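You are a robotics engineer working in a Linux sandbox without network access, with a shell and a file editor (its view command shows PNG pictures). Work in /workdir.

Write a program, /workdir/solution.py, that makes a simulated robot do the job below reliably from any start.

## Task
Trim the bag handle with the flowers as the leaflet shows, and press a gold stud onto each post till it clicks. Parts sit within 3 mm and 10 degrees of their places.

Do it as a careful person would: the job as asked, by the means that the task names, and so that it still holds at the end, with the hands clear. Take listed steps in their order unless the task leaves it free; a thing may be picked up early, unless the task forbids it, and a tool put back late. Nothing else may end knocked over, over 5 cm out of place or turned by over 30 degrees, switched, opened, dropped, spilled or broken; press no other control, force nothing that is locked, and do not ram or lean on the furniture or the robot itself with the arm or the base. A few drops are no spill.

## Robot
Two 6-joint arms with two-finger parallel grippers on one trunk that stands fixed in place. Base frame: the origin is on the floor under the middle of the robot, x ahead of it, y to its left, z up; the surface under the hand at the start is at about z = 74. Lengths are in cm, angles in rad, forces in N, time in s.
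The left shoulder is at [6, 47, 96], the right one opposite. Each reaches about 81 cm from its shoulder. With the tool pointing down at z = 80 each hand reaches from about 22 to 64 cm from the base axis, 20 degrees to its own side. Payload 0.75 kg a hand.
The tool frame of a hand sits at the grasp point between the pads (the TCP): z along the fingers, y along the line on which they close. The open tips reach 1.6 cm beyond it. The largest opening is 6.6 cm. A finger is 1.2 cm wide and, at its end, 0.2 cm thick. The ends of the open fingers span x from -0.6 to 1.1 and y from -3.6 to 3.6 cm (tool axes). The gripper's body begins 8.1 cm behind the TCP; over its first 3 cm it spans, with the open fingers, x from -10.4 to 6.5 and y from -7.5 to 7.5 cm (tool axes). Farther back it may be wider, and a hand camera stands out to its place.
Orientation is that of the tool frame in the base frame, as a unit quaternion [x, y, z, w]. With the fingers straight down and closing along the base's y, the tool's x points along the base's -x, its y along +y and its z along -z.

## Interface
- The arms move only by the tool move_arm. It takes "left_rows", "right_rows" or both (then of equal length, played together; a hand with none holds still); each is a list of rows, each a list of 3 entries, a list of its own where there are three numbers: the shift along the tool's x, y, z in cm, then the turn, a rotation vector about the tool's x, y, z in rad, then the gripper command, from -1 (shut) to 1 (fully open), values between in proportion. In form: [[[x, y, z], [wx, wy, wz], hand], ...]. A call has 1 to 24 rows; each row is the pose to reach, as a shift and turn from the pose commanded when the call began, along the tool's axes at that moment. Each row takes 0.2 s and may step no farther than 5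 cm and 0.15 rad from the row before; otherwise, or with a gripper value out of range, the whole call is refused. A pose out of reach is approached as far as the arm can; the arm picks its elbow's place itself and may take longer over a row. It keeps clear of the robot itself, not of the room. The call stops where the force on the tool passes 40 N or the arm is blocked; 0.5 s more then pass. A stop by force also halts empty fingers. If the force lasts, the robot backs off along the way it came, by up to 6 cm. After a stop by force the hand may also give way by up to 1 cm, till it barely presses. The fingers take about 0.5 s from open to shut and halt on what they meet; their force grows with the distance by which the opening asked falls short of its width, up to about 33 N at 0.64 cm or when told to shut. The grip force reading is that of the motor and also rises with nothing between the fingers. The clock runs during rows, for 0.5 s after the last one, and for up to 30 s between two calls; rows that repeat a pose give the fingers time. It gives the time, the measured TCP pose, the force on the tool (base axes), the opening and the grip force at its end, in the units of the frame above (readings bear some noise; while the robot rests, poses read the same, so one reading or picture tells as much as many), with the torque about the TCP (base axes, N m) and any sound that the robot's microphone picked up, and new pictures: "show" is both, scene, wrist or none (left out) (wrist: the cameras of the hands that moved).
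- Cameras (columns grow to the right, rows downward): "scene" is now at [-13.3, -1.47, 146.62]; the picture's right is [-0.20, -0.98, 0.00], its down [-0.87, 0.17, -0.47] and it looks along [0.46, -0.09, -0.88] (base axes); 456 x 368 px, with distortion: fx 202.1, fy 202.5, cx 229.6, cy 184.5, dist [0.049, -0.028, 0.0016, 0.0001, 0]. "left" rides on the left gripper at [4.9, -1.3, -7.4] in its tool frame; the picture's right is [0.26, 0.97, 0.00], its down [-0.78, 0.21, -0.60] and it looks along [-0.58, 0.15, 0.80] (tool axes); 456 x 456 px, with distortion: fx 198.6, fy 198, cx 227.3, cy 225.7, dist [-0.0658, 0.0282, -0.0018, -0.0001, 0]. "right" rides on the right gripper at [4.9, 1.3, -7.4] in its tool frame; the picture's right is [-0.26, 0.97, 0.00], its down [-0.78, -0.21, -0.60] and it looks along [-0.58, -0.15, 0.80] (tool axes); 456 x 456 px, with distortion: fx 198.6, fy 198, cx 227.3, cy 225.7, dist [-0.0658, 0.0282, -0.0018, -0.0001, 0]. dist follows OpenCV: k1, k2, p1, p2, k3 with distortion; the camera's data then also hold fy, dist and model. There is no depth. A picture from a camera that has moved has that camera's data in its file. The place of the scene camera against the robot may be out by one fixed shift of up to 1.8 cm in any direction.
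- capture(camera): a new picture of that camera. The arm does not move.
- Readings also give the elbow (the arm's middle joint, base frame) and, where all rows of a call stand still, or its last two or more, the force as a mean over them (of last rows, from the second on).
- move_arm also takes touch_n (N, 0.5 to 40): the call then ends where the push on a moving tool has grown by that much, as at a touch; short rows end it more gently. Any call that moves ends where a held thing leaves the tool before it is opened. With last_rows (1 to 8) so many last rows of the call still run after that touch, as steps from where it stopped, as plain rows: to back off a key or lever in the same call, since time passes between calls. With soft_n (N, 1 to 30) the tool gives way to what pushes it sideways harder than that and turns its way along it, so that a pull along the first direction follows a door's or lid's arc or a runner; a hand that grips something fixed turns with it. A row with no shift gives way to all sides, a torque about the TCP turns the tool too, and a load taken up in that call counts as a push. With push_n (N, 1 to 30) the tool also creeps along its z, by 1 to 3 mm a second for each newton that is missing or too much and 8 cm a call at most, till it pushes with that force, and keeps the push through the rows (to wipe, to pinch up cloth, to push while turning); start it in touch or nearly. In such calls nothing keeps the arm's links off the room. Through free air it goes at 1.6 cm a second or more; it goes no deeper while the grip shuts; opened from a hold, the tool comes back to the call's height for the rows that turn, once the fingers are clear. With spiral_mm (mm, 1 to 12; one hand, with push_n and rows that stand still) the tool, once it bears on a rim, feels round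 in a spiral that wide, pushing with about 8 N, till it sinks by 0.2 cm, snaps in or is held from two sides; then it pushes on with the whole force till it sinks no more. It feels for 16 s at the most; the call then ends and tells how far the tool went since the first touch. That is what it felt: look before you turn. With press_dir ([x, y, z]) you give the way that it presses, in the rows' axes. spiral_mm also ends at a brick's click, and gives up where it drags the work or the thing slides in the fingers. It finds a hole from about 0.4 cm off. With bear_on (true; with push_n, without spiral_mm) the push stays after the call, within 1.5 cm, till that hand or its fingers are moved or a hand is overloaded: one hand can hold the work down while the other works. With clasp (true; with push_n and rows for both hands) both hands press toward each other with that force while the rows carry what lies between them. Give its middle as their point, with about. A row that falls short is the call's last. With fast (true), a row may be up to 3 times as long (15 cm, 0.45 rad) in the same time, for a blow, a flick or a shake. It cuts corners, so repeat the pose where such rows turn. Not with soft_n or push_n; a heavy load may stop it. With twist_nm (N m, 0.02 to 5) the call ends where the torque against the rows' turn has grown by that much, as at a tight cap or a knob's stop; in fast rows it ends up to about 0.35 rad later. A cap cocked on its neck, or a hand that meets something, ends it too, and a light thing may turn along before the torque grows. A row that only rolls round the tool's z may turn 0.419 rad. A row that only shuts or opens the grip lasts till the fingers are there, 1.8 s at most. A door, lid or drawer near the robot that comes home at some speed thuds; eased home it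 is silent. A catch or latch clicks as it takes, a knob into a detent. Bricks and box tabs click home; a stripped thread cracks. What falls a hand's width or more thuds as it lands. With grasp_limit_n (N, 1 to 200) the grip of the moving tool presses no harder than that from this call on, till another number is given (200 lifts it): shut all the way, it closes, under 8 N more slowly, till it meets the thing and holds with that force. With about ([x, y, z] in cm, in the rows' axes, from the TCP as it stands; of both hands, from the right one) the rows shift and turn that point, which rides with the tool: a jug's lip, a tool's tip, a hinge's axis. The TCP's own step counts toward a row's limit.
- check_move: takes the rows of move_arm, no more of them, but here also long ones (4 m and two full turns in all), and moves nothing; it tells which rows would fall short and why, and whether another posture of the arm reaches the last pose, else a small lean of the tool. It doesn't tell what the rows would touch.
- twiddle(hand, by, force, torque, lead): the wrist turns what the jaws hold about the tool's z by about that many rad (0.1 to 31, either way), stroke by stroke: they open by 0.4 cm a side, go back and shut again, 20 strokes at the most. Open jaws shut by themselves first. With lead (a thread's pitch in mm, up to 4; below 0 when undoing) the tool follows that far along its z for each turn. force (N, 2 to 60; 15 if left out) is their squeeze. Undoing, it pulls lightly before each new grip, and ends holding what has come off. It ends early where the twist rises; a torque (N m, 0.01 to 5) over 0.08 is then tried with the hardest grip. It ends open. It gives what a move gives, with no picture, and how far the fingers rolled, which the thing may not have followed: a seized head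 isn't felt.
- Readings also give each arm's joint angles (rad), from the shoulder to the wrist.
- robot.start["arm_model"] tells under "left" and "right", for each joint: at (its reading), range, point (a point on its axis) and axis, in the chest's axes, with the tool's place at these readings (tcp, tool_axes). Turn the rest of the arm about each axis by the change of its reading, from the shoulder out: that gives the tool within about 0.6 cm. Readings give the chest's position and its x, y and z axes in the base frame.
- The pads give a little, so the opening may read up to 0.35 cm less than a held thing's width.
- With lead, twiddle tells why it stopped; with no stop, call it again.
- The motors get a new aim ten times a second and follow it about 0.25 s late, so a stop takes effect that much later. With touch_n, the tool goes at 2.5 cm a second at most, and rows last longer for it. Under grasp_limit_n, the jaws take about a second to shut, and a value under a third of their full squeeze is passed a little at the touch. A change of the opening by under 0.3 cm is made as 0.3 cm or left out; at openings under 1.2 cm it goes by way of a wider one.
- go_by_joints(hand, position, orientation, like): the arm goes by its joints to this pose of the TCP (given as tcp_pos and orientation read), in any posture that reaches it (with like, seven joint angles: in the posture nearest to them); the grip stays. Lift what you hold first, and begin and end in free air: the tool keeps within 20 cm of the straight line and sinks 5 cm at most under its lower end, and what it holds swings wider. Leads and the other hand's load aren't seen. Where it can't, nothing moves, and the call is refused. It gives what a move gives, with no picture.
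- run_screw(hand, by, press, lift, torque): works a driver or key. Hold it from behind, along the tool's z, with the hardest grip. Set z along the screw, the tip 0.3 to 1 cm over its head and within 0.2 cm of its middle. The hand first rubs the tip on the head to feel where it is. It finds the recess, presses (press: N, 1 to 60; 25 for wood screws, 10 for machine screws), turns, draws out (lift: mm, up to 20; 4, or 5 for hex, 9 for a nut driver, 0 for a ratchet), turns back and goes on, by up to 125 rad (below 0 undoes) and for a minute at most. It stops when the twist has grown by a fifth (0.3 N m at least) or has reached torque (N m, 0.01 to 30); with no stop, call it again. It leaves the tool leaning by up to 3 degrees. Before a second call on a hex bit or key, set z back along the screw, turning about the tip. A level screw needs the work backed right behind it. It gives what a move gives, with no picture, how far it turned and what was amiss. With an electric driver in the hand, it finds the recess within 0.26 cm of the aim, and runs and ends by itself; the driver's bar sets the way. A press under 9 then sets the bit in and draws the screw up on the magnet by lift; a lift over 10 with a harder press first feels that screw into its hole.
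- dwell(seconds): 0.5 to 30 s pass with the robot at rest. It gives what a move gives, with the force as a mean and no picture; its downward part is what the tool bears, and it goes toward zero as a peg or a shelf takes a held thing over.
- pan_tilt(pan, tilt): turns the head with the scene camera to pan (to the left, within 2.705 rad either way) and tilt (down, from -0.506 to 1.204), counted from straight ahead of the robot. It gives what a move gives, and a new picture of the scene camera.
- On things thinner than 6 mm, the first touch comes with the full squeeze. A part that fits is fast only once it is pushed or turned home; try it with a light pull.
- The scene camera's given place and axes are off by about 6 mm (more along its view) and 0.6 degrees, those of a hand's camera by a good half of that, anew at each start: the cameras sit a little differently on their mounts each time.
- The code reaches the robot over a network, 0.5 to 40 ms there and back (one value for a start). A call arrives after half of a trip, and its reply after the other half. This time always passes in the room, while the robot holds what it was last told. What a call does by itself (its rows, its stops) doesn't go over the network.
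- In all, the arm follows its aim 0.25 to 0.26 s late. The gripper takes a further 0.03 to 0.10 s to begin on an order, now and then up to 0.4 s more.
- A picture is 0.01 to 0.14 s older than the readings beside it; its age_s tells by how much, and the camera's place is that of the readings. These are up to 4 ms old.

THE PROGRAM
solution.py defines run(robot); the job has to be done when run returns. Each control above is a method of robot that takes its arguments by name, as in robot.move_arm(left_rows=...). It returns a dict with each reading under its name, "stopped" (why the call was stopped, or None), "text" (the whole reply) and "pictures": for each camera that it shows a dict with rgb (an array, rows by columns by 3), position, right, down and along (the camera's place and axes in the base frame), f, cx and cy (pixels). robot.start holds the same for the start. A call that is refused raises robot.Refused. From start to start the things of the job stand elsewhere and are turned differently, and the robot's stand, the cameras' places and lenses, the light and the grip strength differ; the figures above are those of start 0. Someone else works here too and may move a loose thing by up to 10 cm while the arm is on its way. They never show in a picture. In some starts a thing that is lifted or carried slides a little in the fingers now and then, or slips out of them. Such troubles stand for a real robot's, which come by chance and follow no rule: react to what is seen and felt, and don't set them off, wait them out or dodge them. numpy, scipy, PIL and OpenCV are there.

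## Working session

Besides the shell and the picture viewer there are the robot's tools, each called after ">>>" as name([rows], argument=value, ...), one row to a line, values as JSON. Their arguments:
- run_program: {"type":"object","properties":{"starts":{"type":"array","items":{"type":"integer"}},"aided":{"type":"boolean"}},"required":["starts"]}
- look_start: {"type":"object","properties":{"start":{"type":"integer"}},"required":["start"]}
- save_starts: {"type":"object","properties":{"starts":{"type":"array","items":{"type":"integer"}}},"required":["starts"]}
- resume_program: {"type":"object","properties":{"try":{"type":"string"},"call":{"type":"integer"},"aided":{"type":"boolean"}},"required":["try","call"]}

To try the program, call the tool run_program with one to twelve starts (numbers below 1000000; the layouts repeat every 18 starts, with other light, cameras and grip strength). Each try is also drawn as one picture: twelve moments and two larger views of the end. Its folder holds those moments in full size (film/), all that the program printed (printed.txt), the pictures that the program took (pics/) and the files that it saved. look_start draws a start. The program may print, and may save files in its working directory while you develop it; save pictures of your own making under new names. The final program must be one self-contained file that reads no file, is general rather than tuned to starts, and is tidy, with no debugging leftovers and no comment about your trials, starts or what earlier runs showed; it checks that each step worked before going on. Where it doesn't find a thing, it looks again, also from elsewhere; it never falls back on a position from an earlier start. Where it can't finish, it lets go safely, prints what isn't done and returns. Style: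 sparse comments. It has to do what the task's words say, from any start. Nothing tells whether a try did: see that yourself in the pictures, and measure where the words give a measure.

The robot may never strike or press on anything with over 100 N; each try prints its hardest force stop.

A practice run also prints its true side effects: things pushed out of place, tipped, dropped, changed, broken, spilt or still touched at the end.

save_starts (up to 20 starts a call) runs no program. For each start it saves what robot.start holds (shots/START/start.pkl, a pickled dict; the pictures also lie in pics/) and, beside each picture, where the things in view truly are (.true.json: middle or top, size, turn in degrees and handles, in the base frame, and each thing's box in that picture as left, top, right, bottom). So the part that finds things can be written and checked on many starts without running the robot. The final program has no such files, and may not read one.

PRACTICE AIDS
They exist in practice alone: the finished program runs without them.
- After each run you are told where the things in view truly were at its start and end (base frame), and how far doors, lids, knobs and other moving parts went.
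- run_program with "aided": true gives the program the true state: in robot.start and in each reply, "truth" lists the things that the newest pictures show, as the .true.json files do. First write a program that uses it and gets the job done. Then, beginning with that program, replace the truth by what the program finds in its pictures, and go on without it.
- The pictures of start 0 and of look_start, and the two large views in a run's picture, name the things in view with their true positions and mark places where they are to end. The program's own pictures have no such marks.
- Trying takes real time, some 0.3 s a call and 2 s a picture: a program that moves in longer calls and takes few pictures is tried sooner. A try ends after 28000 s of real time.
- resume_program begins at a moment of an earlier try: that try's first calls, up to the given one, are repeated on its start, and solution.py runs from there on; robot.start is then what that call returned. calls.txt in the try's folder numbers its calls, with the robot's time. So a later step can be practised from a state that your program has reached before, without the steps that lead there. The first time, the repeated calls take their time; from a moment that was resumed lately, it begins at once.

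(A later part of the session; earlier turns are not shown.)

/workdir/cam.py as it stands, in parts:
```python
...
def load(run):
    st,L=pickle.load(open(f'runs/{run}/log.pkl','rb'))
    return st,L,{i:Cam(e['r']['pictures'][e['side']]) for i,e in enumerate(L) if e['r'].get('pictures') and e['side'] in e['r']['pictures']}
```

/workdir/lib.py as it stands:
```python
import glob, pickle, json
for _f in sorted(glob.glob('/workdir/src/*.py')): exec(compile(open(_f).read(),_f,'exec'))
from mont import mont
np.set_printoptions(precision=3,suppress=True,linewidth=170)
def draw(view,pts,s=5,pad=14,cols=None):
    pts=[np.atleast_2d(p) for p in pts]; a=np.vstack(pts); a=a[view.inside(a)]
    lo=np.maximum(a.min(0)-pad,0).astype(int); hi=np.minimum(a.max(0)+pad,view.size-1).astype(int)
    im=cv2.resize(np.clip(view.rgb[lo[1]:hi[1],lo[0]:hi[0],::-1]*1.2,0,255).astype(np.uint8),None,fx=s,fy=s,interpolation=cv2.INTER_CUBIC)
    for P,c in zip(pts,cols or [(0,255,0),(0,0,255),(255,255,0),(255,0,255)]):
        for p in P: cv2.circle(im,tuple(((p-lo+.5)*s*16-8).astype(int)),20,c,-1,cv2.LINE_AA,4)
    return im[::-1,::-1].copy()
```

```bash
cd /workdir && cat src/g_job.py; cat dev/hooks.py
```

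```text
# ---------------------------------------------------------------- the job

# The leaflet's colours, from the ring to the red tab.
COLOURS = {'large': ('pink', 'blue', 'white', 'purple', 'yellow'), 'small': ('white', 'yellow', 'red', 'pink', 'blue')}
RELEASE = {'large': 0.3, 'small': 0.68, 'stud': 0.85}
DITHER = [(0, 0, 0), (0, 0, 0), (0, 0.15, 0), (0, -0.15, 0), (0.15, 0, 0), (-0.15, 0, 0)]
WIGGLE = [(r * np.cos(40 * r), r * np.sin(40 * r), 1.05) for r in np.linspace(0.08, 0.35, 16)] + [(0, 0, 0.9)]
CARRY = 78.2
FORCES = (26, 32)
STUD_TOP = 2.25
SWEEP = [(x, y, TABLE) for x in (30, 44, 58) for y in (-30, -10, 10, 30)]
ACROSS = [(0, y, 0) for y in (0, -1.4, 1.4)]
WIDE = [(x, y, 0) for x in (0, -2, 2) for y in (0, -2, 2)]
FAR, NEAR = (40, 30, 20, 12, 8, 8, 5, 3, 2, 2, 2), (8, 6, 4, 3, 2, 2)


class Part:
    def __init__(self, kind, colour, pose=None):
        self.kind, self.colour, self.pose = kind, colour, pose
        self.seated = False
        self.failed = []

    def settle(self, pose):
        """Takes the one of its like poses that is nearest to what it had."""
        poses = pose @ turns_of(PETALS.get(self.kind, 1))
        self.pose = poses[np.argmax(poses[:, :3, 0] @ self.pose[:3, 0])]

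    def __str__(self):
        return 'a gold stud' if self.kind == 'stud' else 'the %s %s flower' % (self.kind, self.colour)


class Job:
    def __init__(self, robot):
        self.robot = robot
        self.arms = [Arm(robot, 'left'), Arm(robot, 'right')]
        self.flowers = [Part(kind, colour) for kind in COLOURS for colour in COLOURS[kind]]
        self.studs, self.spots = [], []
        self.stacks = [[] for _ in range(5)]
        self.posts, self.room = {}, None
        self.shift = np.zeros(3)
        self.grip = None

    # ---- looking

    def use(self, arm):
        for other in self.arms:
            if other is not arm:
                other.park()

    def overview(self, pan=0.0):
        self.use(None)
        picture = self.robot.pan_tilt(pan=pan, tilt=0.93)['pictures']['scene']
        view = View(picture, table_colour(picture['rgb'].astype(float)))
        view.pose[:3, 3] += self.shift
        return view

    def look(self, point, arms, distance=18):
        """A hand camera's picture of a point, from the easiest pose."""
        poses = np.vstack([frame(point) @ turns_of(12) @ leaning(tilt) @ frame((0, 0, -distance)) for tilt in (0.1, 0.3, 0.5, 0.7)])
        strains = [self.room.strain(arm, poses) for arm in arms]
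        arm, strain = min(zip(arms, strains), key=lambda pair: pair[1].min())
        if strain.min() > 1:
            return None
        self.use(arm)
        arm.rise()
        arm.move(poses[strain.argmin()], show='wrist')
        return arm.view()

    def survey(self):
        for arm in self.arms:
            arm.park()
            arm.resync()
        for pan in (0.0, 0.25, -0.25):
            view = self.overview(pan)
            handle = find_handle(view)
            if handle is not None:
                break
        else:
            raise Trouble('the handle was not found')
        self.room = Room(handle, find_back(view, handle))
        for arm in self.arms[::-1]:
            self.study_handle(arm)
        self.shift = np.mean([(posts[2] - handle)[:3, 3] for posts in self.posts.values()], axis=0) * (1, 1, 0)
        view.pose[:3, 3] += self.shift
        handle = frame(self.shift) @ handle
        self.room = Room(handle, find_back(view, handle))
        self.spots = find_spots(view)
        self.studs = [Part('stud', 'gold', frame(point)) for point in self.candidates(view, Part('stud', 'gold'))[:5]]
        for group in (self.flowers[:5], self.flowers[5:]):
            found = [points[0] for points in (self.candidates(view, part) for part in group) if points]
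            for part in group if found else ():
                part.pose = frame(np.median(found, axis=0))
                part.pose = frame((self.candidates(view, part, 14) + [part.pose[:3, 3]])[0])

    def study_handle(self, arm):
        self.posts[arm] = posts = [self.room.handle @ post_pose(k) for k in range(5)]
        for index in sorted(range(5), key=lambda k: norm((posts[k] - arm.base)[:3, 3]))[:3]:
            view = self.look(posts[index][:3, 3], [arm], 14)
            if view is not None and self.sight_handle(view, arm, index, WIDE):
                self.posts[arm] = [posts[index] @ inv(post_pose(index)) @ post_pose(k) for k in range(5)]
                return
        raise Trouble('the %s hand does not see the handle' % arm.side)

    def sight_handle(self, view, arm, index, offsets=()):
        """Corrects where the arm has a post; with offsets, from several rough guesses."""
        stacks = [[(part.kind, part.colour) for part in stack] for stack in self.stacks]
        guess = self.posts[arm][index]
        fits = [fit_handle(view, guess @ frame(offset), index, stacks, [1, 1, 1, 0.04, 0.04, 0.04], FAR) for offset in offsets]
        fits = fits or [fit_handle(view, guess, index, stacks, [0.2, 0.2, 0.2, 0.01, 0.01, 0.01], NEAR)]
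        fit = max(fits, key=lambda fit: fit.hits)
        if fit.hits < (70 if offsets is WIDE else 40 if offsets else 25):
            return False
        self.posts[arm][index] = fit.place
        return True

    def loose(self, but=None):
        return [part for part in self.flowers + self.studs if part is not but and part.pose is not None and not part.seated]

    def others(self, part):
        return [other for other in self.flowers + self.studs if other.pose is not None and norm((other.pose - part.pose)[:2, 3]) > 0.7]

    def candidates(self, view, part, within=np.inf):
        """Places at which the picture may show the part, the likeliest first."""
        if part.kind == 'stud':
            found = find_studs(view, self.room.handle)
        else:
            found = find_flowers(view, part.kind, part.colour)
        twins = [other.pose[:3, 3] for other in self.flowers
                 if other is not part and other.colour == part.colour and other.pose is not None and other.kind == 'large']
        ranked = []
        for score, point in found:
            away = 0 if part.pose is None else norm((point - part.pose[:3, 3])[:2])
            tab = norm((point - apply(self.room.handle, (17, 0, 0)))[:2]) < 3
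            behind = point[0] > min(np.interp(point[1], GRID[0, :, 1], self.room.back), 74) or abs(point[1]) > 44
            if away < within and not (tab or behind or any(norm((point - twin)[:2]) < 3 for twin in twins)):
                ranked.append((away / 20 - score, len(ranked), point))
        return [point for _, _, point in sorted(ranked)]

    def sight(self, view, part, within=14):
        """Finds a part in a hand camera's picture and notes its pose."""
        for point in self.candidates(view, part, within)[:3]:
            guess = frame(point)
            if part.kind == 'stud':
                fit = fit_part(view, 'stud', 'gold', guess, [0.7, 0.7, 0.7, 1e-4, 1e-4, 1e-4], (6, 4, 3, 2, 2))
            else:
                guess = level(point, petal_turn(view, part.kind, part.colour, guess))
                fit = fit_part(view, part.kind, part.colour, guess, [1, 1, 1, 0.05, 0.05, 0.15], (8, 8, 6, 4, 3, 2, 2))
            if fit.share > 0.5 and TABLE - 1.5 < fit.place[2, 3] < PEG + 2.5:
                part.settle(fit.place)
                return True
        return False

    def search(self, part):
        """Looks for a part from the head, and then all over the table with the hands."""
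        last = self.room.handle[:3, 3] if part.pose is None else part.pose[:3, 3]
        view = self.overview()
        self.spots = find_spots(view)
        for point in self.candidates(view, part)[:3] + sorted(SWEEP, key=lambda point: norm(point - last)):
            view = self.look(point, self.arms, 14)
            part.pose = frame(point)
            if view is not None and self.sight(view, part, 20):
                return
        raise Trouble('%s was not found' % part)

    # ---- choosing

    def direct(self, part, start, index, arms, others=(), failed=()):
        """The easiest grip that takes a part straight to its post."""
        grips = []
        for arm in arms:
            seat = raised(self.posts[arm][index], SEAT[part.kind])
            grips.append(best_grip(self.room, arm, part.kind, start, seat, others, failed=failed))
            grips[-1].seat = inv(seat) @ grips[-1].goal
        return min(grips, key=lambda grip: grip.strain)

    def choose(self, part, index, arms):
        """A grip that takes the part to its post or, where that is too awkward, to a clear spot on the way."""
        others = self.others(part)
        best = self.direct(part, part.pose, index, arms, others, part.failed)
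        least = best.strain - 0.12
        for spot in self.clear_spots(others)[:5] if best.strain > 0.8 else ():
            for arm in arms:
                first = best_grip(self.room, arm, part.kind, part.pose, frame(spot), others, True, part.failed)
                if first.strain < least:
                    strain = worst([first.strain, self.direct(part, first.goal, index, self.arms).strain])
                    if strain < least:
                        best, least = first, strain - 0.05
        return best

    def clear_spots(self, others):
        return [spot for spot in self.spots
                if all(norm((other.pose[:3, 3] - spot)[:2]) > RADIUS[other.kind] + 4 for other in others)]

    # ---- handling

    def home_in(self, arm, goal, aim, heights, tolerance):
        """Comes down over a goal that is measured anew in each picture; gives the goal as last seen."""
        for step, height in enumerate(heights + heights[-1:] * 3):
            arm.move(raised(goal, height), show='wrist')
            if step and arm.pose[2, 3] > goal[2, 3] + height + 0.5:
                raise Snag('something is in the way')
            goal = aim(arm.view(), step == 0)
            miss = (arm.pose - raised(goal, height))[:3, 3]
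            if step >= len(heights) - 1 and norm(miss[:2]) < tolerance and abs(miss[2]) < 0.15:
                break
        return goal

    def approach(self, part, index):
        """Brings the best hand near enough to see a part and its neighbours; gives the grip for it."""
        if part.pose is None:
            self.search(part)
        grip = self.choose(part, index, self.arms)
        arm, before = grip.arm, part.pose
        stands = np.array([raised(before @ grip.tool @ frame((0, 0, -back)), up) for back, up in ((10, 0), (6, 4), (4, 7))])
        self.use(arm)
        arm.rise()
        arm.move(stands[np.argmin(self.room.strain(arm, stands) + (0, 0.15, 0.3))], opening=OPEN, show='wrist')
        view = arm.view()
        if not self.sight(view, part):
            self.search(part)
            raise Snag('%s has moved' % part)
        if norm((part.pose - before)[:2, 3]) > 4:
            raise Snag('%s has moved' % part)
        for other in self.loose(part):
            if norm((other.pose - part.pose)[:2, 3]) < 8 and not other.kind == part.kind == 'stud':
                self.sight(view, other, 4)
        return self.choose(part, index, [arm])

    def take(self, part, index):
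        def aim(view, first):
            shift = 0.7 if first else 0.3
            turn = [1e-4] * 3 if part.kind == 'stud' else [0.04, 0.04, 0.1]
            fit = fit_part(view, part.kind, part.colour, part.pose, [shift] * 3 + turn, (16, 12, 8, 6, 4, 3, 2, 2) if first else NEAR)
            if fit.share > (0.6 if first else 0.35):
                part.pose = fit.place
            elif not (first and self.sight(view, part, 3)):
                raise Snag('%s is lost from sight' % part)
            return part.pose @ grip.tool

        grip = self.approach(part, index)
        arm = grip.arm
        part.failed.append(part.pose @ grip.tool)
        arm.grip = 2 * GRIPS[part.kind][3] / OPEN - 1
        self.home_in(arm, part.pose @ grip.tool, aim, [4.5, 1.8, 0.5, 0], 0.15)
        grip.tool = inv(part.pose) @ arm.pose
        self.grip, grip.part = grip, part
        arm.fingers(0, grasp_limit_n=200 if part.kind == 'stud' else 20)
        self.check_hold(part)
        arm.move(raised(arm.pose, max(CARRY - part.pose[2, 3], 2)), shift=0.7, free=False, show='wrist')
        self.sight_held(arm.view(), part, True)
        part.failed.clear()

    def is_held(self, part):
        return abs(self.grip.arm.opening - GRIPS[part.kind][2]) < 0.6

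    def check_hold(self, part):
        if not self.is_held(part):
            raise Snag('%s is not in the fingers' % part)

    def sight_held(self, view, part, first):
        grip = self.grip
        self.check_hold(part)
        slide = 0.3 if first else 0.15
        sigma = [slide, 0.1, slide] + ([0.01, 0.03, 1e-4] if part.kind == 'stud' else [0.05, 0.05, 0.08])
        fit = fit_part(view, part.kind, part.colour, grip.arm.pose @ inv(grip.tool), sigma, (12,) * first + NEAR)
        if fit.share > 0.45:
            grip.tool = inv(fit.place) @ grip.arm.pose
        part.pose = grip.arm.pose @ inv(grip.tool)

    def let_go(self, part, gap):
        arm = self.grip.arm
        part.pose = arm.pose @ inv(self.grip.tool)
        self.grip = None
        arm.fingers(min(arm.opening + gap, OPEN))

    def lay_down(self, part):
        """Sets the held part down on a clear spot of the table."""
        grip, arm, others = self.grip, self.grip.arm, self.others(part)
        for spot in sorted(self.clear_spots(others), key=lambda spot: norm(spot - grip.goal[:3, 3])):
            ends = frame(spot) @ turns_of(24)
            strain = worst([self.room.strain(arm, ends @ grip.tool), self.room.crowding(ends @ grip.tool, arm.opening + 1.5, others)])
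            if strain.min() < 1.2:
                end = ends[strain.argmin()]
                arm.move(raised(end @ grip.tool, CARRY - TABLE), show='wrist')
                view = arm.view()
                self.sight_held(view, part, True)
                if is_clear(view, spot, part):
                    arm.move(raised(end @ grip.tool, 1.0))
                    arm.move(raised(end @ grip.tool, -0.2), shift=0.4, free=False)
                    self.check_hold(part)
                    self.let_go(part, 1.5)
                    arm.rise()
                    return
        self.spots = find_spots(self.overview())
        raise Snag('there is no clear spot for %s' % part)

    def thread(self, part, index):
        """Lowers the held part over its post, presses a stud home, and lets go."""
        grip, arm = self.grip, self.grip.arm

        def goal():
            return self.posts[arm][index] @ frame(dither) @ grip.seat @ grip.tool

        def aim(view, first):
            self.sight_held(view, part, first)
            if not self.sight_handle(view, arm, index, ACROSS if first else ()):
                self.study_handle(arm)
                raise Snag('the handle is lost from sight')
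            if not arm.reaches(raised(goal(), RELEASE[part.kind] + 0.2)):
                grip.seat = None
                raise Snag('post %d is out of reach with this grip' % (index + 1))
            return goal()

        def where():
            return (inv(self.posts[arm][index]) @ part.pose)[:3, 3]

        def is_on(*path):
            arm.move(*path, shift=0.3, free=False, show='wrist')
            aim(arm.view(), False)
            return where()[2] < POST_HEIGHT - 0.2 and norm(where()[:2]) < 0.35

        dither, arm.clicked = DITHER[0], False
        arm.move(raised(goal(), 3.6), show='wrist')
        aim(arm.view(), True)
        for dither in DITHER:
            self.home_in(arm, goal(), lambda view, _: aim(view, False), [2.5, 1.9], 0.08)
            if is_on(raised(goal(), 0.9)) or is_on(*[frame(offset) @ goal() for offset in WIGGLE]):
                if is_on(raised(arm.pose, RELEASE[part.kind] - where()[2])):
                    break
        else:
            raise Snag('%s missed its post' % part)
        for force in FORCES if part.kind == 'stud' else ():
            if not arm.clicked:
                arm.press(raised(arm.pose, min(RELEASE['stud'] - where()[2], 0)), force)
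        self.let_go(part, 1.1 if part.kind == 'stud' else 0.7)
        return arm

    def is_seated(self, arm, part, index):
        arm.move(raised(arm.pose, 3), shift=1, free=False, show='wrist')
        view = arm.view()
        self.sight_handle(view, arm, index)
        seat = raised(self.posts[arm][index], SEAT[part.kind])
        turn = petal_turn(view, part.kind, part.colour, seat)
        fit = fit_part(view, part.kind, part.colour, seat @ level((0, 0, 0), turn), [0.15, 0.15, 0.4, 0.05, 0.05, 0.15], NEAR)
        miss = untwist(inv(seat) @ fit.place)
        part.pose = fit.place
        return fit.share > 0.4 and norm(miss[:2]) < 0.25 and abs(miss[2]) < 0.25 and abs(miss[5]) < np.radians(7)

    def is_pressed(self, arm, part, index):
        """Pushes a stud home with the shut fingertips."""
        def aim(view, first):
            self.sight_handle(view, arm, index, ACROSS if first else ())
            return self.posts[arm][index] @ tip

        arm.move(raised(arm.pose, 2.5), shift=1, free=False)
        if arm.clicked:
            return True
        arm.fingers(0.6)
        post = self.posts[arm][index]
        tips = np.vstack([turns_of(24) @ holding(tilt, STUD_TOP, STUD_TOP + 0.05) for tilt in TILTS if tilt >= 0])
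        turn = Rotation.from_matrix((inv(arm.pose) @ post @ tips)[:, :3, :3]).magnitude()
        tip = tips[np.argmin(self.room.strain(arm, post @ tips, 0.05) + 0.3 * turn)]
        for force in FORCES:
            self.home_in(arm, self.posts[arm][index] @ tip, aim, [1.2, 0.4], 0.08)
            arm.press(self.posts[arm][index] @ tip, force)
            arm.move(raised(arm.pose, 1), free=False)
            if arm.clicked:
                return True
        return False

    def recover(self):
        """Gets clear after a snag; keeps a part that is still held."""
        grip = self.grip
        for step in [self.give_up] * (grip is not None and not self.is_held(grip.part)) + [arm.rise for arm in self.arms]:
            try:
                step()
            except Snag:
                pass

    def give_up(self):
        part = self.grip.part
        self.let_go(part, 1.0)
        part.pose = frame(np.r_[part.pose[:2, 3], min(part.pose[2, 3], STRAP)])

    def mount(self, part, index):
        for _ in range(20):
            try:
                if self.grip is None:
                    self.take(part, index)
                grip = self.grip
                if grip.seat is None:
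                    self.lay_down(part)
                    continue
                arm = self.thread(part, index)
                if self.is_pressed(arm, part, index) if part.kind == 'stud' else self.is_seated(arm, part, index):
                    part.seated = True
                    self.stacks[index].append(part)
                    return
            except Snag:
                self.recover()
        raise Trouble('%s would not go onto post %d' % (part, index + 1))

    def next_stud(self):
        """The loose stud and the open post that suit each other best, hardest post first."""
        studs = [part for part in self.studs if not part.seated]
        posts = [index for index, stack in enumerate(self.stacks) if len(stack) < 3]
        if not studs:
            self.studs.append(Part('stud', 'gold'))
            return self.studs[-1], posts[0]
        strains = np.array([[self.direct(part, part.pose, index, self.arms, self.others(part)).strain
                             for index in posts] for part in studs])
        rows, columns = linear_sum_assignment(np.minimum(strains, 1.3) ** 2)
        row, column = min(zip(rows, columns), key=lambda pair: posts[pair[1]])
        return studs[row], posts[column]

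    def work(self):
        self.survey()
        for number, part in enumerate(self.flowers):
            self.mount(part, number % 5)
        for _ in self.stacks:
            self.mount(*self.next_stud())

    def finish(self):
        """Puts down what is still held and takes the hands clear."""
        for _ in range(3):
            try:
                if self.grip is not None:
                    self.lay_down(self.grip.part)
                self.use(None)
                return
            except Snag:
                self.recover()


def run(robot):
    job = Job(robot)
    try:
        job.work()
    except (Trouble, Snag) as trouble:
        studs = 5 - sum(part.seated for part in job.studs)
        print('Stopped: %s. Not done: %s.' % (trouble, ', '.join([str(part) for part in job.flowers if not part.seated] + ['%d studs' % studs])))
    job.finish()


# DEV
import pickle as _pickle, traceback as _tb, time as _time
np.set_printoptions(precision=2, suppress=True, linewidth=200)
LOG, FITS, TR, STATE = [], [], open('trace.txt', 'w'), {}
DEG = np.array([1, 1, 1, 57.3, 57.3, 57.3])


def trace(*a):
    print(len(LOG), *a, file=TR, flush=True)


class Spy:
    def __init__(self, robot):
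        self._r = robot
        self.start, self.Refused = robot.start, robot.Refused
        self.truth = robot.start.get('truth')
        STATE['spy'] = self

    def __getattr__(self, name):
        def call(**kw):
            try:
                r = getattr(self._r, name)(**kw)
            except self.Refused as e:
                LOG.append((name, kw, {}))
                trace('REFUSED', name, e)
                raise
            slim = dict(r)
            slim['pictures'] = {k: {a: b for a, b in p.items() if a != 'rgb'} for k, p in (r.get('pictures') or {}).items()}
            LOG.append((name, kw, slim))
            if r.get('truth'):
                self.truth = r['truth']
            odd = [l for l in r.get('text', '').split('\n') if l.startswith('heard') or 'short' in l]
            if odd or r.get('stopped'):
                self.stop = (r.get('stopped') or odd[0])[:62]
                trace('!!', name, r.get('stopped'), [l[:200] for l in odd])
            return r
        return call


def nearest(name, p):
    t = [x for x in STATE['spy'].truth or [] if x['name'] == name]
    if not t:
        return ''
    x = min(t, key=lambda x: norm(np.array(x['centre'][:2]) - p[:2]))
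    return 'T(%.1f %.1f %.1f y%d t%d)' % (*x['centre'][:2], x['foot_top_z'][0], x['yaw'], x['tilt'])


NAMES = {'large': 'large flower', 'small': 'small flower', 'stud': 'press stud'}
_fit_part, _fit_handle = fit_part, fit_handle


def fit_part(view, kind, colour, guess, sigma, reaches):
    f = _fit_part(view, kind, colour, guess, sigma, reaches)
    FITS.append((len(LOG), 'part', view.pose, (kind, colour, guess, sigma, reaches), f.place))
    trace('  part', kind, colour, 'sh %.2f' % f.share, f.place[:3, 3], 'd', untwist(inv(guess) @ f.place) * DEG, nearest(NAMES[kind], f.place[:3, 3]))
    return f


def fit_handle(view, guess, index, stacks, sigma, reaches):
    f = _fit_handle(view, guess, index, stacks, sigma, reaches)
    FITS.append((len(LOG), 'handle', view.pose, (guess, index, stacks, sigma, reaches), f.place))
    job = STATE['job']
    rel = untwist(inv(f.place) @ job.grip.arm.pose @ inv(job.grip.tool) @ inv(job.grip.seat)) * DEG if job.grip and job.grip.seat is not None else ''
    trace('  hndl', index, [p.hits for p in f.pieces], f.place[:3, 3], 'd', untwist(inv(guess) @ f.place) * DEG, 'rel', rel)
    return f


def _wrap(name):
    inner = getattr(Job, name)

    def outer(self, *a, **k):
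        STATE['job'] = self
        if name in ('mount', 'take', 'search', 'lay_down', 'thread', 'recover', 'is_pressed', 'study_handle'):
            trace(name.upper(), *[x for x in a if isinstance(x, (Part, int))])
        try:
            r = inner(self, *a, **k)
        except Snag as e:
            if not hasattr(e, 'told'):
                e.told = 1
                trace('SNAG', e)
                if STATE.get('last') != (len(LOG), str(e)):
                    print(len(LOG), 'snag', e, STATE['spy'].stop if 'stopped' in str(e) else '')
                STATE['last'] = (len(LOG), str(e))
            raise
        if name == 'choose':
            trace('  choose', r.arm.side, 'tilt %.2f' % np.arcsin(-r.tool[2, 0]), 'strain %.2f' % r.strain, 'relay' if r.seat is None else '', r.goal[:3, 3])
        if name == 'thread' and a[0].kind == 'stud' and not r.clicked:
            print(len(LOG), 'no click in grip')
        if name == 'take':
            trace('  opening', self.grip.arm.opening)
        if name in ('is_seated', 'is_pressed'):
            trace(name, r)
            if not r:
                print(len(LOG), name, r, a[1])
        return r
    setattr(Job, name, outer)


for _n in 'mount take search lay_down thread recover is_pressed is_seated study_handle choose survey'.split():
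    _wrap(_n)
_is_clear = is_clear


def is_clear(*a):
    r = _is_clear(*a)
    trace('  clear', r, a[1])
    if not r:
        print(len(LOG), 'not clear')
    return r


_run = run


def run(robot):
    spy = Spy(robot)
    try:
        _run(spy)
    except Exception:
        print(_tb.format_exc()[-900:])
    finally:
        print('seated', sum(len(s) for s in STATE['job'].stacks), 'calls', len(LOG), 'cpu %.0f' % _time.process_time())
        _pickle.dump((robot.start, LOG, FITS), open('log.pkl', 'wb'))
```

```bash
cd /workdir && ls runs | tail -30; cat t_sum.py tr.sh pics.py replay.py; python3 t_sum.py 021_start2 021_start5 021_start3 021_start13 2>&1 | head -90
```

```text
013_start12
013_start14
013_start16
013_start2
013_start7
014_start14
014_start8
015_start14
015_start2
015_start4
015_start8
016_start8
017_start0
017_start10
018_start0
018_start10
019_start0
019_start2
019_start3
019_start4
019_start7
019_start9
020_start0
020_start3
021_start1
021_start13
021_start2
021_start3
021_start5
021_start9
import sys,re
for run in sys.argv[1:]:
    out=[];tilt=None;last=None;rel=[];part=None
    for l in open(f'runs/{run}/trace.txt'):
        m=re.search(r'choose (\w)\w+ tilt (\S+)',l)
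        if m: tilt=m.group(1).upper()+m.group(2)[1:] if m.group(2)[0]=='0' else m.group(1).upper()+m.group(2)
        if 'THREAD' in l: rel=[]
        m=re.search(r'rel \[(.*)\]',l)
        if m: rel.append([float(x) for x in m.group(1).split()])
        m=re.search(r'part (\w+) (\w+) sh (\S+).* d \[(.*)\] T\(.* y(-?\d+) t',l)
        if m: last=m
        if 'is_seated' in l:
            per=60 if last.group(1)=='large' else 72
            out.append('%s %+d z%.2f n%d'%(tilt,(int(last.group(5))+90+per/2)%per-per/2,rel[-1][2],len(rel)))
        if 'is_pressed' in l: out.append('%s S z%.2f n%d %s'%(tilt,rel[-1][2],len(rel),l.split()[-1][0]))
    print(run[4:],' | '.join(out))
#!/bin/bash
awk -v a=$2 -v b=$3 '$1>=a && $1<=b' /workdir/runs/$1/trace.txt | sed 's/  */ /g; s/\[ /[/g; s/ \]/]/g' | cut -c1-${4:-175}
import sys
from replay import *
ims=[];lab=[]
args=sys.argv[1:]; z='z' in args; args=[a for a in args if a!='z']
for run,spec in zip(args[::2],args[1::2]):
  R=Run(run)
  for i in [i for a in spec.split(',') for i in (range(int(a.split('-')[0]),int(a.split('-')[1])+1) if '-' in a else [int(a)])]:
    if i not in R.files: continue
    im=R.rgb(i)[...,::-1]
    if R.files[i][0]!='scene':
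        im=im[::-1,::-1]
        if z: im=cv2.resize(im[190:400,110:350],None,fx=1.4,fy=1.4,interpolation=cv2.INTER_CUBIC)
    ims.append(im.copy()); lab.append(i)
mont(ims,'v/a.png',min(len(ims),4 if z else 3),1,False,None,lab)
from lib import *
from PIL import Image
class Fake:
    def __init__(s,st): s.start=st
class Run:
    def __init__(s,run):
        s.dir=f'/workdir/runs/{run}'
        s.st,s.L,s.F=pickle.load(open(s.dir+'/log.pkl','rb'))
        s.A={k:Arm(Fake(s.st),k) for k in ('left','right')}
        files=sorted(f for f in glob.glob(s.dir+'/pics/*.png') if not f.split('/')[-1].startswith('000_'))
        s.files={}; k=0
        for i,(n,kw,r) in enumerate(s.L):
            for cam in r.get('pictures') or {}:
                while k<len(files) and cam not in files[k]: k+=1
                if k<len(files): s.files[i+1]=(cam,files[k]); k+=1
    def rgb(s,i): return np.array(Image.open(s.files[i][1]).convert('RGB'))
    def view(s,i):
        cam=s.files[i][0]; p=dict(s.L[i-1][2]['pictures'][cam]); p['rgb']=s.rgb(i)
        if cam=='scene': return View(p,table_colour(p['rgb'].astype(float)))
        v=View(p,s.A[cam].table); v.pose=v.pose@s.A[cam].mount
        return v
    def fits(s,i,kind=None): return [f for f in s.F if f[0]==i and kind in (None,f[1])]
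    def truth(s,i): return s.L[i-1][2].get('truth') or []
def overlay(fit,s=3):
    good=[];bad=[]
    for p in fit.pieces:
        pts,n,fo,w=p.measure(fit.view,fit.pose@p.pose,2); px=fit.pixels(fit.pose@p.pose,pts)
        ok=(w>.1)&(abs(fo)<1); good.append(px[ok]); bad.append(px[~ok])
    return draw(fit.view,[np.vstack(good),np.vstack(bad)],s=s)
DEG=np.array([1,1,1,57.3,57.3,57.3])
start2 L.20 +0 z0.23 n7 | L.30 +2 z0.55 n8 | L.50 +0 z0.13 n8 | L.74 +0 z0.53 n22 | R.56 +0 z0.39 n10 | L.30 +6 z0.65 n8 | L.40 +1 z0.45 n10 | L.68 -3 z0.91 n10 | L.62 -8 z0.62 n7 | R.86 +2 z0.83 n9 | R.62 +0 z0.83 n8 | L.20 S z0.96 n7 T | L.40 S z0.85 n10 T | L.50 S z0.95 n9 T | L.68 S z0.88 n11 T | R.62 S z1.06 n16 T
start5 L.10 +0 z0.21 n8 | L.20 +0 z0.46 n9 | R.68 -1 z0.55 n13 | R.40 +1 z0.33 n8 | R.20 +0 z0.29 n7 | L.20 -1 z0.61 n7 | L.30 -2 z0.60 n7 | L.56 +1 z0.96 n9 | R.10 +0 z0.53 n7 | R-0.00 +0 z0.73 n9 | L-0.00 S z1.07 n10 T | L.30 S z0.85 n11 T | R.30 S z0.92 n10 T | R.10 S z0.75 n10 T | R-0.30 S z0.73 n7 T
start3 L.30 +0 z0.23 n7 | L.20 +0 z0.65 n9 | L.30 +0 z0.29 n8 | L.50 +0 z0.35 n10 | L.74 +0 z0.38 n7 | L.50 -2 z0.73 n7 | L.30 -1 z0.59 n8 | L.30 +0 z0.57 n8 | L.68 +0 z0.89 n7 | L.80 +0 z1.05 n8 | L.10 S z1.00 n10 T | L.20 S z0.83 n11 T | L.40 S z1.00 n10 T | L.50 S z0.88 n7 T
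start13 L-0.00 +0 z0.32 n7 | L-0.30 +0 z0.09 n8 | L-0.00 +0 z0.41 n9 | L.10 +0 z0.30 n8 | L.30 +0 z0.35 n10 | L.40 +0 z0.70 n7 | L.10 +1 z0.68 n7 | L.20 -2 z0.87 n10 | L.56 +0 z0.84 n11 | R.40 +0 z0.74 n10 | L-0.15 S z0.89 n7 T | L-0.00 S z0.89 n7 T | L.10 S z1.01 n7 T | L.20 S z0.95 n7 T
```

```bash
cd /workdir && cat > t_yaw.py <<'E'
import sys,pickle,numpy as np
for run in sys.argv[1:]:
    st,L,F=pickle.load(open(f'runs/{run}/log.pkl','rb'))
    print(run)
    seen={}
    h=None
    for i,(n,kw,r) in enumerate(L):
        for t in r.get('truth') or []:
            if 'flower' not in t['name']: continue
            c=t['centre']
            key=(t['name'][0],round(c[0]/2),round(c[1]/2.8))
            per=60 if t['name'][0]=='l' else 72
            y=(t['yaw']+90+per/2)%per-per/2
            if t['foot_top_z'][0]>75.9 or t['foot_top_z'][0]<75.2: continue
            k=[k for k in seen if k[0]==key[0] and abs(k[1]-c[0])<.5 and abs(k[2]-c[1])<.5]
            k=k[0] if k else (key[0],c[0],c[1])
            s=seen.setdefault(k,[])
            if not s or abs(s[-1][1]-y)>1.5: s.append((i+1,y))
    for k,s in seen.items():
        if s[0][0]>15 and (len(s)>1 or abs(s[0][1])>3): print('  ',k,' '.join('%d:%+d'%x for x in s))
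E
python3 t_yaw.py 021_start2 021_start5 021_start3 021_start13 021_start1 021_start9 019_start0 019_start4; python3 - <<'E'
import pickle
st,L,F=pickle.load(open('/workdir/runs/021_start5/log.pkl','rb'))
for t in st['truth']: print(t)
E
```

```text
021_start2
   ('l', 59.4, 18.2) 35:+0 192:+7 303:+5 315:+7 378:-3
   ('l', 59.5, 12.6) 53:+2 409:-1
   ('l', 59.4, 7.0) 68:+0 315:+2 427:-6
   ('l', 59.4, 1.2) 99:+0 286:-5 292:-9 303:-25 313:-27 314:-25 322:-29 323:+28 326:+24 450:+21
   ('l', 59.4, -4.3) 159:+0 315:+7
   ('s', 59.5, 18.2) 191:+0 192:+6 303:+4 315:+7 378:-7
   ('s', 34.4, -6.6) 203:+31
   ('s', 59.4, 12.7) 236:+3 238:+1 315:-1 409:-4
   ('s', 59.5, 7.0) 256:-3 427:-11
   ('s', 59.5, 1.4) 285:-2 286:-8 292:-10 303:-29 313:-32 322:-35 323:+34 326:+25 335:+2 450:-2
   ('s', 59.4, -4.1) 362:+0 427:+2
021_start5
   ('l', 49.4, 8.1) 21:+0 137:+2 243:+5
   ('l', 49.4, 2.5) 39:+0 173:-2 278:-11
   ('l', 49.6, -2.8) 61:+0 299:-6
   ('l', 49.5, -8.5) 78:+1 205:+3 335:+1
   ('l', 37.6, 0.9) 91:-18
   ('s', 49.7, 8.3) 137:-1 243:+3
   ('s', 49.6, 2.6) 172:-1 257:-3 278:-10
   ('s', 49.5, -3.0) 190:+1 299:-5
   ('s', 49.5, -8.7) 205:+0 334:-3
021_start3
   ('l', 59.4, 23.1) 20:+0 245:+7
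   ('l', 59.5, 17.5) 38:+0 278:-2
   ('l', 59.4, 11.8) 53:+0 184:-2 306:-4
   ('l', 59.5, 6.2) 84:+0 180:-4 181:-12 182:-15 184:-25
   ('s', 59.5, 23.1) 129:-2 243:+0 245:+7
   ('s', 59.7, 17.6) 162:-1 277:-3 278:-7
   ('s', 59.5, 12.1) 192:-1 306:-5
   ('s', 59.5, 6.5) 208:+0 353:-2
021_start13
   ('l', 49.5, 17.6) 36:+0 249:+2
   ('l', 49.4, 12.1) 53:+0 154:-2 266:-9
   ('s', 49.5, 12.0) 153:+0 154:-2 266:-9
   ('s', 49.5, 6.5) 175:+0 289:-3
021_start1
   ('l', 49.4, 8.1) 22:+0 156:+2 267:-6
   ('l', 49.6, 2.6) 51:+0 186:-3 285:-6 414:-13 419:-30
   ('l', 49.5, -8.6) 91:+0 222:+2
   ('l', 49.5, -14.1) 123:+0 267:-2
   ('s', 49.6, 8.2) 155:+0 267:-7 543:-9
   ('s', 49.6, 2.7) 186:-4 285:-7 286:-5 413:-7 414:-15 419:-32
   ('s', 49.4, -2.9) 201:+0 597:+2
   ('s', 49.5, -8.6) 221:+0 222:+2 506:+0
   ('s', 49.4, -14.1) 237:+5 703:+7
021_start9
   ('l', 59.4, 18.2) 20:+0 161:-2 162:+0
   ('l', 39.3, 31.4) 104:+14
   ('l', 59.4, -4.1) 127:+0 277:+4 294:-3 309:-1 324:-3 338:-1 345:-4 365:-8 370:-10 371:-14 372:-16
   ('s', 59.5, 18.3) 161:+0 162:+3
   ('s', 59.5, 7.0) 215:+2 216:+0
   ('s', 59.5, -4.2) 276:-1 277:-8 285:-6 286:-26 294:-31 299:-29 323:-27 324:-29 346:-27 353:-29 365:-33 370:-35 371:+33 372:+31
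019_start0
   ('l', 34.9, 4.6) 46:-30
   ('l', 35.4, 4.2) 125:-15
   ('s', 30.6, -7.5) 159:+22
   ('s', 39.1, -12.1) 212:+21 245:+15
   ('s', 46.1, -14.4) 212:-14
   ('s', 40.7, -25.0) 212:-32 221:-29 235:-31
   ('s', 38.2, -12.3) 221:+27
   ('s', 45.4, -14.3) 221:-12
   ('s', 39.0, -11.6) 235:+19
   ('s', 29.0, -12.6) 260:+24
019_start4
   ('l', 59.4, 3.3) 23:+0 161:-3
   ('l', 40.1, -3.8) 36:-27
   ('l', 59.5, -13.7) 87:+0 234:-2
   ('s', 51.9, -2.4) 153:-4
   ('s', 44.9, -4.2) 175:-29
   ('s', 59.4, -13.8) 232:+0 234:-3
{'name': 'large flower', 'centre': [37.0, 22.9, 75.8], 'size': [5.0, 4.6, 0.8], 'yaw': -48.0, 'tilt': 0, 'foot_top_z': [75.4, 76.2]}
{'name': 'large flower', 'centre': [29.7, 28.1, 75.8], 'size': [5.0, 4.6, 0.8], 'yaw': -99.0, 'tilt': 0, 'foot_top_z': [75.4, 76.2]}
{'name': 'large flower', 'centre': [35.9, 15.0, 75.8], 'size': [5.0, 4.6, 0.8], 'yaw': -31.0, 'tilt': 0, 'foot_top_z': [75.4, 76.2]}
{'name': 'large flower', 'centre': [27.4, 12.3, 75.8], 'size': [5.0, 4.6, 0.8], 'yaw': -65.0, 'tilt': 0, 'foot_top_z': [75.4, 76.2]}
{'name': 'large flower', 'centre': [28.5, 20.2, 75.8], 'size': [5.0, 4.6, 0.8], 'yaw': -82.0, 'tilt': 0, 'foot_top_z': [75.4, 76.2]}
{'name': 'small flower', 'centre': [31.5, -21.6, 75.8], 'size': [3.3, 3.4, 0.7], 'yaw': -73.0, 'tilt': 0, 'foot_top_z': [75.4, 76.1]}
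{'name': 'small flower', 'centre': [38.2, -24.8, 75.8], 'size': [3.3, 3.4, 0.7], 'yaw': -22.0, 'tilt': 0, 'foot_top_z': [75.4, 76.1]}
{'name': 'small flower', 'centre': [31.5, -15.0, 75.8], 'size': [3.3, 3.4, 0.7], 'yaw': -90.0, 'tilt': 0, 'foot_top_z': [75.4, 76.1]}
{'name': 'small flower', 'centre': [38.1, -18.3, 75.8], 'size': [3.3, 3.4, 0.7], 'yaw': -39.0, 'tilt': 0, 'foot_top_z': [75.4, 76.1]}
{'name': 'small flower', 'centre': [31.5, -28.2, 75.8], 'size': [3.3, 3.4, 0.7], 'yaw': -56.0, 'tilt': 0, 'foot_top_z': [75.4, 76.1]}
{'name': 'press stud', 'centre': [25.5, -18.7, 74.7], 'size': [1.5, 1.5, 1.4], 'yaw': -41.0, 'tilt': 0, 'foot_top_z': [74.0, 75.4]}
{'name': 'press stud', 'centre': [33.4, 35.5, 74.7], 'size': [1.5, 1.5, 1.4], 'yaw': -82.0, 'tilt': 0, 'foot_top_z': [74.0, 75.4]}
{'name': 'press stud', 'centre': [29.9, -5.2, 74.7], 'size': [1.5, 1.5, 1.4], 'yaw': 2.0, 'tilt': 0, 'foot_top_z': [74.0, 75.4]}
{'name': 'press stud', 'centre': [41.5, -4.2, 74.7], 'size': [1.5, 1.5, 1.4], 'yaw': -94.0, 'tilt': 0, 'foot_top_z': [74.0, 75.4]}
{'name': 'press stud', 'centre': [44.4, -13.2, 74.7], 'size': [1.5, 1.5, 1.4], 'yaw': 62.0, 'tilt': 0, 'foot_top_z': [74.0, 75.4]}
{'name': 'small peg board', 'centre': [34.8, -21.5, 75.0], 'size': [18.8, 12.2, 2.0], 'yaw': -90.0, 'tilt': 0, 'foot_top_z': [74.0, 76.0]}
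```

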